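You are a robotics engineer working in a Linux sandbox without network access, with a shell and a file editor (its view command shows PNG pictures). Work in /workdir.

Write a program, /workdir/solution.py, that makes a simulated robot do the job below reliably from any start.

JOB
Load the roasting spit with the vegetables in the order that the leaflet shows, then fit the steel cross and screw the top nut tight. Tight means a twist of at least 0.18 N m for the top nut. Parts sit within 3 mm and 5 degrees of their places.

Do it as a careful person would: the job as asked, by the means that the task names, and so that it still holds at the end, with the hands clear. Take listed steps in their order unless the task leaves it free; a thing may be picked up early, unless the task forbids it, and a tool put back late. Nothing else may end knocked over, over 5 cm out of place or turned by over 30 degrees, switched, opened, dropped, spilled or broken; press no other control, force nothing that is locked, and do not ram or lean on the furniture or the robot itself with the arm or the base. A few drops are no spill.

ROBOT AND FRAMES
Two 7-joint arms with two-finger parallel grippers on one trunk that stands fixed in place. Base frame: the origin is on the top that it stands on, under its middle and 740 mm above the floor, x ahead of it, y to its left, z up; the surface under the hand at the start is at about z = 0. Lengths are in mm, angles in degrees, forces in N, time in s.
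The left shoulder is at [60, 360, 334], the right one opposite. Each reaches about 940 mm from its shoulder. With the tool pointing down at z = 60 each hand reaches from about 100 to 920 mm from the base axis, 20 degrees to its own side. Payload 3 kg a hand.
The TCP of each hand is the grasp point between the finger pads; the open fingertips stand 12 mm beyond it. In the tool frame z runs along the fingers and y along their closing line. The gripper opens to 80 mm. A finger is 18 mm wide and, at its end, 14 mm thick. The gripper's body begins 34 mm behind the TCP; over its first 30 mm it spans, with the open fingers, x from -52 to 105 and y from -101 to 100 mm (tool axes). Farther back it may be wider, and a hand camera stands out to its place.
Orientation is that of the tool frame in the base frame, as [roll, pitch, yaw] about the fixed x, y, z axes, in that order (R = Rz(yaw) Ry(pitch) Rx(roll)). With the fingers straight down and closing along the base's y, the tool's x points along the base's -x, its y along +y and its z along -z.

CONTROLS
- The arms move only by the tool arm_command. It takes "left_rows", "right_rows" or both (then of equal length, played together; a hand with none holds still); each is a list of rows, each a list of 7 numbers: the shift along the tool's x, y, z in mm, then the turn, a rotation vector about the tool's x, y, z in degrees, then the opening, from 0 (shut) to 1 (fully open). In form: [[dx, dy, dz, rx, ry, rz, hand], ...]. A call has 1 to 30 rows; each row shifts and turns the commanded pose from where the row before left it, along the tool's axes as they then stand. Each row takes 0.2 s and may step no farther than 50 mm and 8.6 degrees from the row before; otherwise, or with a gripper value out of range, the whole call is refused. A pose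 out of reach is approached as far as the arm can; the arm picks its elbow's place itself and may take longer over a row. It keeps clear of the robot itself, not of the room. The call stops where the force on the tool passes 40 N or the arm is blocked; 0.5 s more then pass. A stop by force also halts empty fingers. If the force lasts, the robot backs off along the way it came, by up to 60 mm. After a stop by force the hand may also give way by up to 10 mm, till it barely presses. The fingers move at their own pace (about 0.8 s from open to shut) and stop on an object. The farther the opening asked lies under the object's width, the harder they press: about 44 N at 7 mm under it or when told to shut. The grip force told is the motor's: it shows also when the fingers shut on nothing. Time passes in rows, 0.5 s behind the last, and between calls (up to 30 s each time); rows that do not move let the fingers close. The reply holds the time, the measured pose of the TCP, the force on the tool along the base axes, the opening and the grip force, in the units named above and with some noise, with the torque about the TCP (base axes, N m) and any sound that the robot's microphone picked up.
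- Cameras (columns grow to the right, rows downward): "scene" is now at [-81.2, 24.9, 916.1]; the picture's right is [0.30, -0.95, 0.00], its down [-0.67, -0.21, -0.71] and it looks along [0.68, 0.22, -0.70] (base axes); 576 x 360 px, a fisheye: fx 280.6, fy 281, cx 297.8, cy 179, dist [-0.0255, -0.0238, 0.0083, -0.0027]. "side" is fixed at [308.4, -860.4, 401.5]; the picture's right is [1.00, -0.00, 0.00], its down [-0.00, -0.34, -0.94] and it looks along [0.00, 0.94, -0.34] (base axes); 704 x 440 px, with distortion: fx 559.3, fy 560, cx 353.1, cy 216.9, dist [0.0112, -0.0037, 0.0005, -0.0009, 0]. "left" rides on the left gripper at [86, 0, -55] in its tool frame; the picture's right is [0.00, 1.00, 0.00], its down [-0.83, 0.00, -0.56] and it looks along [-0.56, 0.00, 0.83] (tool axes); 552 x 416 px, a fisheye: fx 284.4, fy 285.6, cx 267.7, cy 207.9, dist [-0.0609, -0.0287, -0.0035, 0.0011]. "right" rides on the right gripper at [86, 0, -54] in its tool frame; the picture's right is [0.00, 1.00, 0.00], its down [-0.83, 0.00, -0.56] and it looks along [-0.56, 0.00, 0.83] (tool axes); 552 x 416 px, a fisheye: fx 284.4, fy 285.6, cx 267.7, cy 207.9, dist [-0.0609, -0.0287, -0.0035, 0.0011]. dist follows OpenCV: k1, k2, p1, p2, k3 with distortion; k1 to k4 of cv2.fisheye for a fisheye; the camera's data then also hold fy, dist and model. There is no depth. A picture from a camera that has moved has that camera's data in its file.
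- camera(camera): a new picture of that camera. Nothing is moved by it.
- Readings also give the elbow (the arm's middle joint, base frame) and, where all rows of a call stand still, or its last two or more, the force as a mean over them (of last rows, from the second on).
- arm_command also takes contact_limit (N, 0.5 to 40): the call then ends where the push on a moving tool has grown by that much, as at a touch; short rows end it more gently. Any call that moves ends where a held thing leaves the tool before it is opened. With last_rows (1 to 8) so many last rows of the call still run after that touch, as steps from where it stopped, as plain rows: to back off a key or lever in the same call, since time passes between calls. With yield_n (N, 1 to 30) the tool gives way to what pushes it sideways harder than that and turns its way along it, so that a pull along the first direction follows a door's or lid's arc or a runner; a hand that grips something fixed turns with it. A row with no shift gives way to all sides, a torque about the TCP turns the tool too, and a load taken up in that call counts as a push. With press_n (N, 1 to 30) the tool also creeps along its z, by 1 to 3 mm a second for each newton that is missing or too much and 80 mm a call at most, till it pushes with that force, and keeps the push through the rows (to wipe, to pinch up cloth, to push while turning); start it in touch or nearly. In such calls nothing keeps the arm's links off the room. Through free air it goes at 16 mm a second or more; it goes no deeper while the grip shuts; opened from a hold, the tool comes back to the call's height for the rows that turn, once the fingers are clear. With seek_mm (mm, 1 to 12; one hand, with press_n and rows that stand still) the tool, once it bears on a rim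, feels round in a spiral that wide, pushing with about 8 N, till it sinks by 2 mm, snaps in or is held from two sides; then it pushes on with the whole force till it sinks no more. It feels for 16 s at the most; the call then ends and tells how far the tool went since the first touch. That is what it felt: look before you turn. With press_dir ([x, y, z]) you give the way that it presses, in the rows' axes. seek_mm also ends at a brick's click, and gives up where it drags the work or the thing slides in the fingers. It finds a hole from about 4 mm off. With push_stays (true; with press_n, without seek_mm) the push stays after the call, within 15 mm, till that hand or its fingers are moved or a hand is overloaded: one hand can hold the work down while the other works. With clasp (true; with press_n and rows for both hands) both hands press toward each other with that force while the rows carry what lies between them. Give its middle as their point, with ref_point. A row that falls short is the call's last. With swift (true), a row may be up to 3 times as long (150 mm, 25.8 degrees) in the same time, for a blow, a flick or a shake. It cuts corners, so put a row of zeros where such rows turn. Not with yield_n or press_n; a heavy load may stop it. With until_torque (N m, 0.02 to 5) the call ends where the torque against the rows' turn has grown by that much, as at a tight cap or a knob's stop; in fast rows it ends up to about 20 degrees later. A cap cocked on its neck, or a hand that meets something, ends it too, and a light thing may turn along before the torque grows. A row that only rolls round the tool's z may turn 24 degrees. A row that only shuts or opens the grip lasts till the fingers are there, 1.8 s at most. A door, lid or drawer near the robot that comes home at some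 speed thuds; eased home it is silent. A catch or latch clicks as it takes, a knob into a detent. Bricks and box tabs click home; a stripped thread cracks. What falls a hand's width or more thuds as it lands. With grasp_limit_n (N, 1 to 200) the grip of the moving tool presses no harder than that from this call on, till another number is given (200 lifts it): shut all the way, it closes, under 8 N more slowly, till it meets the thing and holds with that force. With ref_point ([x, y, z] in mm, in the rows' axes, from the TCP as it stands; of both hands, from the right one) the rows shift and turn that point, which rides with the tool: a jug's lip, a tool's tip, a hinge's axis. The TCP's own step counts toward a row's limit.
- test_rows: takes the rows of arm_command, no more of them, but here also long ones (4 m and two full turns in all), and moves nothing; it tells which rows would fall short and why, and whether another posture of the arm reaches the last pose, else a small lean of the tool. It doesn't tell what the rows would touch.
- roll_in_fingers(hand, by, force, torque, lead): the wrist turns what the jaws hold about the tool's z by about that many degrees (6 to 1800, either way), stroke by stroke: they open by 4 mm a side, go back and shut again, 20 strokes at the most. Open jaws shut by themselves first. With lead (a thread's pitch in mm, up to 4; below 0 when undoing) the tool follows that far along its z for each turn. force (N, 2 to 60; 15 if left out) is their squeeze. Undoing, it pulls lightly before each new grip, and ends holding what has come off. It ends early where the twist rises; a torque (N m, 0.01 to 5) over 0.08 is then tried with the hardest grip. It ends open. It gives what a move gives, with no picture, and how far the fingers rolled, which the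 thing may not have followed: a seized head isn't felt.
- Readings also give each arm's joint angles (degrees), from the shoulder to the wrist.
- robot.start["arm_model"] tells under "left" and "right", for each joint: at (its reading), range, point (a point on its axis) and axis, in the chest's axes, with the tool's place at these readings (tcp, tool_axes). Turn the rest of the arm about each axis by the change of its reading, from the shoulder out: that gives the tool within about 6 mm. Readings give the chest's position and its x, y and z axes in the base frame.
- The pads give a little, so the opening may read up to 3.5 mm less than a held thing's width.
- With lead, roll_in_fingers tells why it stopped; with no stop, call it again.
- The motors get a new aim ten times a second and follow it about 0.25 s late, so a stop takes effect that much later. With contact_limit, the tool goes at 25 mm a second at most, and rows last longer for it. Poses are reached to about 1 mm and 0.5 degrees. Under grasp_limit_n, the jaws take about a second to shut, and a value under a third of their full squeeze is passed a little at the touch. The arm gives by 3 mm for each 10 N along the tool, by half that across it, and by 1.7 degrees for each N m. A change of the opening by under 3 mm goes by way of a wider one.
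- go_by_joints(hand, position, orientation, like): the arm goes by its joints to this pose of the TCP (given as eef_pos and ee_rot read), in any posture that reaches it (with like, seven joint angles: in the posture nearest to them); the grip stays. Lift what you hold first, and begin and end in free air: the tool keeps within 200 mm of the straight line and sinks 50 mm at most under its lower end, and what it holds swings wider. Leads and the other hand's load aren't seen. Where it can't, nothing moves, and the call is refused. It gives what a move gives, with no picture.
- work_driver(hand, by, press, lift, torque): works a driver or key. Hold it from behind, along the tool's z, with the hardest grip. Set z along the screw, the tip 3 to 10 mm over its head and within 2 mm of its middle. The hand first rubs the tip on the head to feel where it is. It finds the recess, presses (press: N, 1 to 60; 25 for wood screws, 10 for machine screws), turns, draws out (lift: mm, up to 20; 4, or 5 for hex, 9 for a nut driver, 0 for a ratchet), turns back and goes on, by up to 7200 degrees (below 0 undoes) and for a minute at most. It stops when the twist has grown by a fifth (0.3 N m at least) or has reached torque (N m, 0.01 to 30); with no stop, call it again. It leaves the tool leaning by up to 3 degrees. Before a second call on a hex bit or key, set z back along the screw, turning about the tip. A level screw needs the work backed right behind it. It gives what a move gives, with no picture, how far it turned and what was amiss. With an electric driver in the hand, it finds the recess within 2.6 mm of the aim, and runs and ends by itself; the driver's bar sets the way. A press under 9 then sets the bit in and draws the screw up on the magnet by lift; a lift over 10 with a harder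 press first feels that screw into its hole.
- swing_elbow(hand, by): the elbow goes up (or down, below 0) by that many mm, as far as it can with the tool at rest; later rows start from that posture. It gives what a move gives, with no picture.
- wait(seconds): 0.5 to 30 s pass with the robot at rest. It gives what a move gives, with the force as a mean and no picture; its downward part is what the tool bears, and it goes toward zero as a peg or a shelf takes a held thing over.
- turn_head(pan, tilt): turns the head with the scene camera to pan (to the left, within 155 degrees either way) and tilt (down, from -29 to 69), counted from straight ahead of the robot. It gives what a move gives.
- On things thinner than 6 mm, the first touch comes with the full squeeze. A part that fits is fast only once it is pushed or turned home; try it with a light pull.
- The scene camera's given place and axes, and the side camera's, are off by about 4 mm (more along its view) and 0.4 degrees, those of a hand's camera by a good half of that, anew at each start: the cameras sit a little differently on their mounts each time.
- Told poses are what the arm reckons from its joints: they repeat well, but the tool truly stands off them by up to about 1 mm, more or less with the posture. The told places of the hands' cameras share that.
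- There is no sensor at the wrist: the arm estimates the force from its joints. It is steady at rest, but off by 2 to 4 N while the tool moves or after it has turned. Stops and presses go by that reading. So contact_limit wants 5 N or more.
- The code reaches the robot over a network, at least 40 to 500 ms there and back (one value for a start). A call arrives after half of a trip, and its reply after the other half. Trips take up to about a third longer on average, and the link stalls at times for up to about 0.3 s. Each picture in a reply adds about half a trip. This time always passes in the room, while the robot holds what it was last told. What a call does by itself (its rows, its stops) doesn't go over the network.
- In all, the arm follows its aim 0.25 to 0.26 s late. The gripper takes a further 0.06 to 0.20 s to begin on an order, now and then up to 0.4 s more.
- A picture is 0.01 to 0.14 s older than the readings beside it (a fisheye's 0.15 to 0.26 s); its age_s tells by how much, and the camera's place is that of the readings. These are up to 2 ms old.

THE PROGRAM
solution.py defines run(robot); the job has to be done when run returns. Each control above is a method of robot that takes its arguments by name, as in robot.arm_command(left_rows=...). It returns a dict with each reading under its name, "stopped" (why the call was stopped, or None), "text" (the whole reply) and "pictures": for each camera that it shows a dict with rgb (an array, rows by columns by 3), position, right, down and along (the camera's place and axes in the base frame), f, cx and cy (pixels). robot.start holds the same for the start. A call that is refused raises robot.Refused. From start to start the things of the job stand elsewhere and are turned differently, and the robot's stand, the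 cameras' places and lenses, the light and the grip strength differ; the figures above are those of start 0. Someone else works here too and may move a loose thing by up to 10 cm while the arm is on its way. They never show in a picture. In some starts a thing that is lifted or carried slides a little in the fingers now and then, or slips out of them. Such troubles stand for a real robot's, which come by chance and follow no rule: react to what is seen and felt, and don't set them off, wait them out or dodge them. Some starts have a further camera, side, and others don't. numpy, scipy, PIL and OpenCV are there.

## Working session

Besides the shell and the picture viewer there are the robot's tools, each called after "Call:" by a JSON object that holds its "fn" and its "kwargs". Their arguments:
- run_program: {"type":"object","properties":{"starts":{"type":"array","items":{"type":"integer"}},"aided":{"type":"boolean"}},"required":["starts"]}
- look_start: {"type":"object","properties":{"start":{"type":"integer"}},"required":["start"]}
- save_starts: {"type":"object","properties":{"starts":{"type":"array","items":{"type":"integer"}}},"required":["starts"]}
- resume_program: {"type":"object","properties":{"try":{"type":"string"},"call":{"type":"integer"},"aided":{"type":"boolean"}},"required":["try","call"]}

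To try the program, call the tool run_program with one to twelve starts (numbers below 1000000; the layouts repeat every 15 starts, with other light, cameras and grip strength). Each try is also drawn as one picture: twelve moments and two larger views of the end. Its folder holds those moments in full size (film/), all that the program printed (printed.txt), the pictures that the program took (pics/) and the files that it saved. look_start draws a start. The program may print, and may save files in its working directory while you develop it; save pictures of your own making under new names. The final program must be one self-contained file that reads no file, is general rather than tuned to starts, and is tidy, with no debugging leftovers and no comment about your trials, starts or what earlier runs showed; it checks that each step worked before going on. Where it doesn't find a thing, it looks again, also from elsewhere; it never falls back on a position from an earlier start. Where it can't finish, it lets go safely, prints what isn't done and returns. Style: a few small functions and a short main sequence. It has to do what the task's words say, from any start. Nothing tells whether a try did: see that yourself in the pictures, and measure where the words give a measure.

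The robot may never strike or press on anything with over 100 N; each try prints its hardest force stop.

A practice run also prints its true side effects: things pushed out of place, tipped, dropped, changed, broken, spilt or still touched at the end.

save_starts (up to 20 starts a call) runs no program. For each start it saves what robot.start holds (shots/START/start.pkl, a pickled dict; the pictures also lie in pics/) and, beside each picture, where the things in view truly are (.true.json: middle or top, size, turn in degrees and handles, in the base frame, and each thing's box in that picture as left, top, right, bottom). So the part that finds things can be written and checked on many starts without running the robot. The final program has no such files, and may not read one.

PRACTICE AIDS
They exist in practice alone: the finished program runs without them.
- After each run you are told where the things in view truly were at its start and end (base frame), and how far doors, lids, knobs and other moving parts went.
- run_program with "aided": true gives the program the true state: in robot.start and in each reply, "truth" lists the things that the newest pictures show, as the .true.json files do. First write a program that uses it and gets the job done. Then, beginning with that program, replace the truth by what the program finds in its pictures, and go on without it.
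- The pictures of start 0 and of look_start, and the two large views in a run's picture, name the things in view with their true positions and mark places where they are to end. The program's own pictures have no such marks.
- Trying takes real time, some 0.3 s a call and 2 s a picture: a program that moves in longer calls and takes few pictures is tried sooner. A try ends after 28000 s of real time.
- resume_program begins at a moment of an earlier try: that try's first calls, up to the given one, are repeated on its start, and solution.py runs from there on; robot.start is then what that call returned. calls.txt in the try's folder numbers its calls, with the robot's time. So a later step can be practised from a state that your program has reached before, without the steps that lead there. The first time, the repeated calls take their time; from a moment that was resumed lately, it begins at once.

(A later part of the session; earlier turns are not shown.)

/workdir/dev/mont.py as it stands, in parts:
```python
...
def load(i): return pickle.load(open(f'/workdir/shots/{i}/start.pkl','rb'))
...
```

Call:
{"fn": "run_program", "kwargs": {"starts": [0], "aided": true}}

```text
start 0: the program ran to its end; ended at 33 s after 32 calls; force stops 0; side effects: none; picture: runs/002_start0/film.png
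truly, at the start (base frame, mm): spit pan middle [282.0, -10.0, 88.0], turned -91.0 degrees; post sleeve middle [427.0, -395.0, 101.0], turned -88.0 degrees; skewer middle [423.0, -229.0, 81.0], turned -88.0 degrees; new potato middle [190.0, 220.0, 27.0], turned -108.0 degrees; carrot chunk middle [259.0, 194.0, 22.0], turned -108.0 degrees; red onion middle [329.0, 168.0, 25.0], turned -108.0 degrees; skewer middle [424.0, -269.0, 81.0], turned -88.0 degrees; red onion middle [347.0, 242.0, 25.0], turned -28.0 degrees; carrot chunk middle [278.0, 268.0, 22.0], turned -28.0 degrees; new potato middle [208.0, 294.0, 27.0], turned -28.0 degrees; skewer middle [425.0, -309.0, 81.0], turned -88.0 degrees; new potato middle [238.0, 365.0, 27.0], turned 52.0 degrees; carrot chunk middle [307.0, 338.0, 22.0], turned 52.0 degrees; red onion middle [376.0, 312.0, 25.0], turned 52.0 degrees; skewer middle [427.0, -349.0, 81.0], turned -88.0 degrees; red onion middle [395.0, 386.0, 25.0], turned 132.0 degrees
truly, at the end (base frame, mm): spit pan middle [282.0, -10.0, 88.0], turned -91.0 degrees; post sleeve middle [427.0, -395.0, 101.0], turned -88.0 degrees; skewer middle [423.0, -229.0, 81.0], turned -88.0 degrees; new potato middle [190.0, 220.0, 27.0], turned -108.0 degrees; carrot chunk middle [259.0, 194.0, 22.0], turned -108.0 degrees; red onion middle [329.0, 168.0, 25.0], turned -108.0 degrees; skewer middle [424.0, -269.0, 81.0], turned -88.0 degrees; red onion middle [347.0, 242.0, 25.0], turned -28.0 degrees; carrot chunk middle [278.0, 268.0, 22.0], turned -28.0 degrees; new potato middle [208.0, 294.0, 27.0], turned -28.0 degrees; skewer middle [425.0, -309.0, 81.0], turned -88.0 degrees; new potato middle [238.0, 365.0, 27.0], turned 52.0 degrees; carrot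 chunk middle [307.0, 338.0, 22.0], turned 52.0 degrees; red onion middle [376.0, 312.0, 25.0], turned 52.0 degrees; skewer middle [427.0, -349.0, 81.0], turned -88.0 degrees; red onion middle [395.0, 386.0, 25.0], turned 132.0 degrees
s end (1 is at the shoulder); short by 2.0 mm and 40.0 degrees; no clear posture reaches the last pose from here)', 'left hand would fall short': 'row 1, 2, 3 (row 1: joint 2, 4 at its end (1 is at the shoulder); short by 2.0 mm and 40.0 degrees; no clear posture reaches the last pose from here)', 'truth': [{'name': 'spit pan', 'centre': [282.0, -10.0, 88.0], 'size': [198.0, 198.0, 176.0], 'yaw': -91.0, 'tilt': 0, 'foot_top_z': [0.0, 176.0]}, {'name': 'post sleeve', 'centre': [427.0, -395.0, 101.0], 'size': [18.0, 18.0, 135.0], 'yaw': -88.0, 'tilt': 0, 'foot_top_z': [34.0, 169.0]}, {'name': 'skewer', 'centre': [423.0, -229.0, 81.0], 'size': [6.0, 6.0, 150.0], 'yaw': -88.0, 'tilt': 2, 'foot_top_z': [6.0, 156.0]}, {'name': 'new potato', 'centre': [190.0, 220.0, 27.0], 'size': [39.0, 39.0, 38.0], 'yaw': -108.0, 'tilt': 0, 'foot_top_z': [8.0, 46.0]}, {'name': 'carrot chunk', 'centre': [259.0, 194.0, 22.0], 'size': [33.0, 33.0, 28.0], 'yaw': -108.0, 'tilt': 0, 'foot_top_z': [8.0, 36.0]}, {'name': 'red onion', 'centre': [329.0, 168.0, 25.0], 'size': [40.0, 40.0, 34.0], 'yaw': -108.0, 'tilt': 0, 'foot_top_z': [8.0, 42.0]}, {'name': 'skewer', 'centre': [424.0, -269.0, 81.0], 'size': [6.0, 6.0, 150.0], 'yaw': -88.0, 'tilt': 2, 'foot_top_z': [6.0, 156.0]}, {'name': 'red onion', 'centre': [347.0, 242.0, 25.0], 'size': [40.0, 40.0, 34.0], 'yaw': -28.0, 'tilt': 0, 'foot_top_z': [8.0, 42.0]}, {'name': 'carrot chunk', 'centre': [278.0, 268.0, 22.0], 'size': [33.0, 33.0, 28.0], 'yaw': -28.0, 'tilt': 0, 'foot_top_z': [8.0, 36.0]}, {'name': 'new potato', 'centre':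 [208.0, 294.0, 27.0], 'size': [39.0, 39.0, 38.0], 'yaw': -28.0, 'tilt': 0, 'foot_top_z': [8.0, 46.0]}, {'name': 'skewer', 'centre': [425.0, -309.0, 81.0], 'size': [6.0, 6.0, 150.0], 'yaw': -88.0, 'tilt': 2, 'foot_top_z': [6.0, 156.0]}, {'name': 'new potato', 'centre': [238.0, 365.0, 27.0], 'size': [39.0, 39.0, 38.0], 'yaw': 52.0, 'tilt': 0, 'foot_top_z': [8.0, 46.0]}, {'name': 'carrot chunk', 'centre': [307.0, 338.0, 22.0], 'size': [33.0, 33.0, 28.0], 'yaw': 52.0, 'tilt': 0, 'foot_top_z': [8.0, 36.0]}, {'name': 'red onion', 'centre': [376.0, 312.0, 25.0], 'size': [40.0, 40.0, 34.0], 'yaw': 52.0, 'tilt': 0, 'foot_top_z': [8.0, 42.0]}, {'name': 'skewer', 'centre': [427.0, -349.0, 81.0], 'size': [6.0, 6.0, 150.0], 'yaw': -88.0, 'tilt': 2, 'foot_top_z': [6.0, 156.0]}, {'name': 'red onion', 'centre': [395.0, 386.0, 25.0], 'size': [40.0, 40.0, 34.0], 'yaw': 132.0, 'tilt': 0, 'foot_top_z': [8.0, 42.0]}], 'pictures': {}}
```

```bash
cd /workdir; ls runs runs/002_start0 runs/002_start0/pics; cut -c1-400 runs/002_start0/printed.txt; cut -c1-200 runs/002_start0/calls.txt | head
```

```text
runs:
002_start0

runs/002_start0:
calls.txt
film
film.png
pics
printed.txt
s_000_leaf.pkl
s_001_leaf.pkl
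s_002_leaf.pkl
s_003_pan.pkl
s_004_pan.pkl
s_005_rack.pkl
s_006_rack.pkl
s_007_cross.pkl
s_008_veg.pkl
s_009_veg.pkl
s_010_hand.pkl
s_011_hand.pkl
s_012_hand.pkl
s_013_all.pkl
solution.py

runs/002_start0/pics:
000_left.json
000_left.png
000_right.json
000_right.png
000_scene.json
000_scene.png
000_side.json
000_side.png
003_right.json
003_right.png
005_right.json
005_right.png
008_right.json
008_right.png
012_right.json
012_right.png
014_right.json
014_right.png
016_right.json
016_right.png
019_right.json
019_right.png
021_right.json
021_right.png
023_left.json
023_left.png
026_left.json
026_left.png
029_side.json
029_side.png
032_side.json
032_side.png
034_side.json
034_side.png
036_scene.json
036_scene.png
right move [480.   0. 330.] err [ 0.4 -0.1 -0.5] ang 0.28 F [1.1, 1.8, -1.7] w 79.9 q [35.5, 1.0, 5.1, 117.8, -0.1, 61.0, 40.6] None t 1.2 real 1.2
clock: 1.2
left_eef_pos: [445.7, 469.2, 252.1]
left_ee_rot: [-180.0, 0.1, -180.0]
left_force: [0.1, -0.8, -0.1]
left_moment: [-0.08, -0.33, -0.02]
left_gripper_width: 79.9
left_grasp_force: 0.0
left_joint angles: [-17.5, -19.0, 1.8, 151.9, 0.9, 47.1, -16.4]
left_elbow: [36.9, 350.0, 660.0]
right_eef_pos: [480.4, -0.1, 329.5]
right_ee_rot: [179.8, 0.2, 180.0]
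right_force: [1.1, 1.8, -1.7]
right_moment: [-0.01, 0.04, -0.04]
right_gripper_width: 79.9
right_grasp_force: 0.0
right_joint angles: [35.5, 1.0, 5.1, 117.8, -0.1, 61.0, 40.6]
right_elbow: [126.9, -302.9, 648.8]
right joints allow a turn about the tool's z of: [70.0, -250.0]
chest position: [0.1, 0.1, 334.0]
chest axes: [[1.0, 0.0, 0.0], [0.0, 1.0, 0.0], [0.0, 0.0, 1.0]]
head pan, tilt: [17.5, 44.4] dict_keys(['stopped', 'text', 'clock', 'left_eef_pos', 'left_ee_rot', 'left_force', 'left_moment', 'left_gripper_width', 'left_grasp_force', 'left_joint angles', 'left_elbow', 'right_eef_pos', 'right_ee_rot', 'right_force', 'right_moment', 'right_gripper_width', 'right_grasp_force', 'right_joint angles', 'right_elbow', "right joints allow a turn about the tool's z of",
right move [ 520. -100.  250.] err [-0.3 -0.3  0.6] ang 0.25 F [2.5, 0.5, -2.3] w 79.9 q [29.9, -0.8, 0.4, 135.1, -7.9, 37.5, 36.1] None t 2.5 real 1.1
taken dict_keys(['stopped', 'text', 'taken', 'truth', 'pictures'])
right move [530.  60. 200.] err [ 0.5 -0.8 -1.1] ang 0.43 F [1.3, 3.4, -0.9] w 79.9 q [36.7, 21.3, 6.0, 111.1, -8.2, 44.6, 48.0] None t 5.0 real 2.0
right move [520.  40. 150.] err [0.  1.3 0. ] ang 0.32 F [0.7, 0.7, -1.4] w 79.9 q [34.2, 24.4, 7.1, 114.1, -4.7, 41.6, 44.3] None t 7.2 real 2.1
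right move [480.   0. 300.] err [ 0.1 -0.6  0.3] ang 0.17 F [0.3, 1.3, -0.4] w 79.9 q [32.1, 2.7, 8.5, 120.0, -0.4, 57.2, 40.8] None t 9.1 real 1.6
right move [300. -10. 230.] err [ 0.4 -0.9 -0.3] ang 0.17 F [1.1, -1.2, -0.8] w 79.9 q [39.0, -12.9, 16.8, 149.3, 5.4, 43.1, 51.6] None t 10.7 real 1.5
right move [380. -10. 220.] err [-0.1  0.9  0. ] ang 0.40 F [-0.5, 2.4, -1.7] w 79.9 q [34.2, 4.4, 9.0, 129.0, 14.5, 62.5, 34.4] None t 12.2 real 1.2
right move [ 427. -395.  200.] err [ 0.1 -0.8 -0.3] ang 0.32 F [-2.0, 2.2, -3.1] w 79.9 q [10.5, -18.7, -17.7, 160.1, -8.5, 38.3, 0.5] None t 14.9 real 2.2
right move [ 425. -290.  200.] err [-0.3  0.6 -0.4] ang 0.22 F [1.7, -0.4, -1.1] w 79.9 q [17.7, -17.6, -7.3, 159.8, -4.0, 37.8, 14.0] None t 16.4 real 1.2
right move [ 330. -240.  200.] err [0.2 0.2 0.2] ang 0.54 F [-0.4, 1.6, -2.5] w 79.9 q [25.4, -27.9, -3.4, 166.5, 2.5, 50.3, 20.8] None t 17.9 real 1.2
left move [360. 240. 150.] err [ 0.  -0.3  0. ] ang 0.25 F [1.1, -0.9, -0.7] w 79.9 q [-0.7, -8.7, 20.5, 156.6, 12.1, 51.4, 10.1] None t 20.1 real 1.8
left move [290. 230.  80.] err [0.3 0.7 0. ] ang 0.37 F [2.8, -1.0, -0.1] w 79.9 q [-33.5, -18.3, 84.5, 173.6, 67.5, 19.8, -15.3] None t 22.1 real 1.6
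left move [350. 250. 300.] err [ 0.3 -0.3 -0.2] ang 0.24 F [-0.6, -1.4, -1.7] w 79.9 q [-26.1, -57.2, 43.6, 159.2, 37.4, 73.3, -11.4] None t 24.2 real 1.5
right move [ 400. -400.  300.] err [ 0.2 -0.2 -0.4] ang 0.32 F [-1.0, 0.8, -0.6] w 79.9 q [9.7, -36.3, -16.2, 156.8, -11.0, 59.2, 2.3] None t 25.9 real 1.4
right move [ 330. -560.  260.] err [-0.7  0.2 -0.4] ang 0.22 F [2.2, 1.1, -2.4] w 79.9 q [-4.5, -38.7, -33.8, 161.1, -24.9, 55.1, -17.2] None t 27.7 real 1.4
right move [ 330. -560.  260.] err [0.5 0.  0. ] ang 0.37 F [2.6, 4.9, -2.8] w 79.9 q [-21.9, -33.9, -15.4, 161.6, -11.1, 51.8, 62.5] None t 31.0 real 2.4
clock: 32.6
left_eef_pos: [350.3, 249.7, 300.0]
left_ee_rot: [-179.9, -0.2, 180.0]
left_force: [0.2, -0.9, -0.4]
left_moment: [-0.06, -0.08, -0.04]
left_gripper_width: 79.9
left_grasp_force: 0.1
left_joint angles: [-26.2, -57.2, 43.6, 159.1, 37.3, 73.3, -11.3]
left_elbow: [-124.0, 205.8, 556.1]
right_eef_pos: [330.5, -559.9, 260.0]
right_ee_rot: [-179.9, 0.1, 89.9]
right_force: [2.9, 4.0, -2.6]
right_moment: [0.26, 0.14, -0.01]
right_gripper_width: 79.9
right_grasp_force: 0.1
right_joint angles: [-21.8, -33.9, -15.4, 161.6, -11.1, 51.8, 62.2]
right_elbow: [-50.8, -339.0, 641.1]
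chest position: [0.1, 0.1, 334.0]
chest axes: [[1.0, 0.0, 0.0], [0.0, 1.0, 0.0], [0.0, 0.0, 1.0]]
head pan, tilt: [0.1, 64.9]
{'stopped': None, 'text': 'left hand would fall short: row 1, 2, 3 (row 1: joint 2, 4 at its end (1 is at the shoulder); short by 2.0 mm and 40.0 degrees; no clear posture reaches the last pose from here)', 'left hand would fall short': 'row 1, 2, 3 (row 1: joint 2, 4 at its end (1 is at the shoulder); short by 2.0 mm and 40.0 degrees; no clear posture reaches the last pose from here)', 'truth': [
1 1.2 s arm_command
2 2.5 s arm_command
3 2.7 s camera
4 5.0 s arm_command
5 5.1 s camera
6 7.2 s arm_command
7 7.3 s camera
8 9.1 s arm_command
9 10.7 s arm_command
10 10.9 s camera
```

View /workdir/runs/002_start0/film.png

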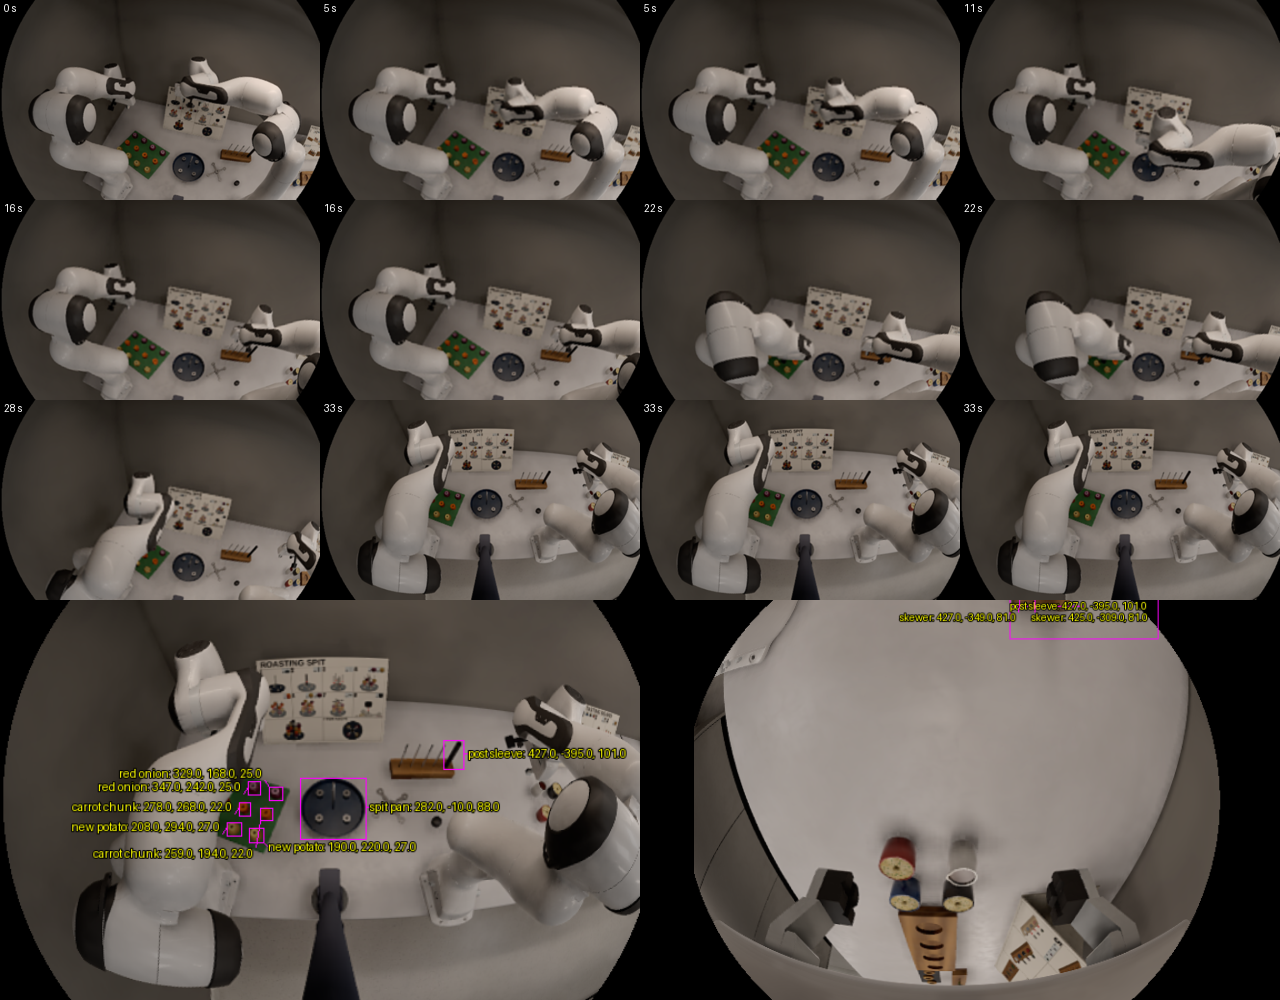

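```bash
cd /workdir; cat > dev/show.py <<'E'
#!/usr/bin/env python3
import sys,pickle,glob,cv2,numpy as np,argparse,os
ap=argparse.ArgumentParser(); ap.add_argument('files',nargs='+'); ap.add_argument('-s',type=float,default=1.5); ap.add_argument('-c',type=int,default=2); ap.add_argument('-o',default='/workdir/v/a.png'); ap.add_argument('--crop',type=int,nargs=4)
a=ap.parse_args()
ims=[]
for f in a.files:
    if f.endswith('.pkl'):
        d=pickle.load(open(f,'rb')); im=d['pic']['rgb'][...,::-1]; hand=d['cam'] in('left','right')
    else: im=cv2.imread(f); hand=f.endswith('left.png') or f.endswith('right.png')
    if a.crop: im=im[a.crop[1]:a.crop[3],a.crop[0]:a.crop[2]]
    if hand: im=im[::-1,::-1]
    im=(255*np.clip(im/np.percentile(im,99.5),0,1)**0.75).astype(np.uint8)
    im=cv2.resize(im,None,fx=a.s,fy=a.s,interpolation=cv2.INTER_CUBIC)
    cv2.putText(im,os.path.basename(f)[:-4],(5,18),0,0.55,(0,255,255),1)
    ims.append(im)
H=max(i.shape[0] for i in ims);W=max(i.shape[1] for i in ims)
c=min(a.c,len(ims)); r=-(-len(ims)//c)
out=np.zeros((H*r,W*c,3),np.uint8)
for k,i in enumerate(ims): out[k//c*H:k//c*H+i.shape[0],k%c*W:k%c*W+i.shape[1]]=i
cv2.imwrite(a.o,out)
E
chmod +x dev/show.py; R=runs/002_start0; dev/show.py $R/s_00[0-2]*.pkl -s 1.8 -o v/a.png; dev/show.py $R/s_00[3-6]*.pkl -s 1.7 -o v/b.png;  dev/show.py $R/s_00[7-9]*.pkl -s 1.7 -o v/c.png; dev/show.py $R/s_01[0-3]*.pkl -s 1.2 -o v/d.png
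```

```text
(no output)
```

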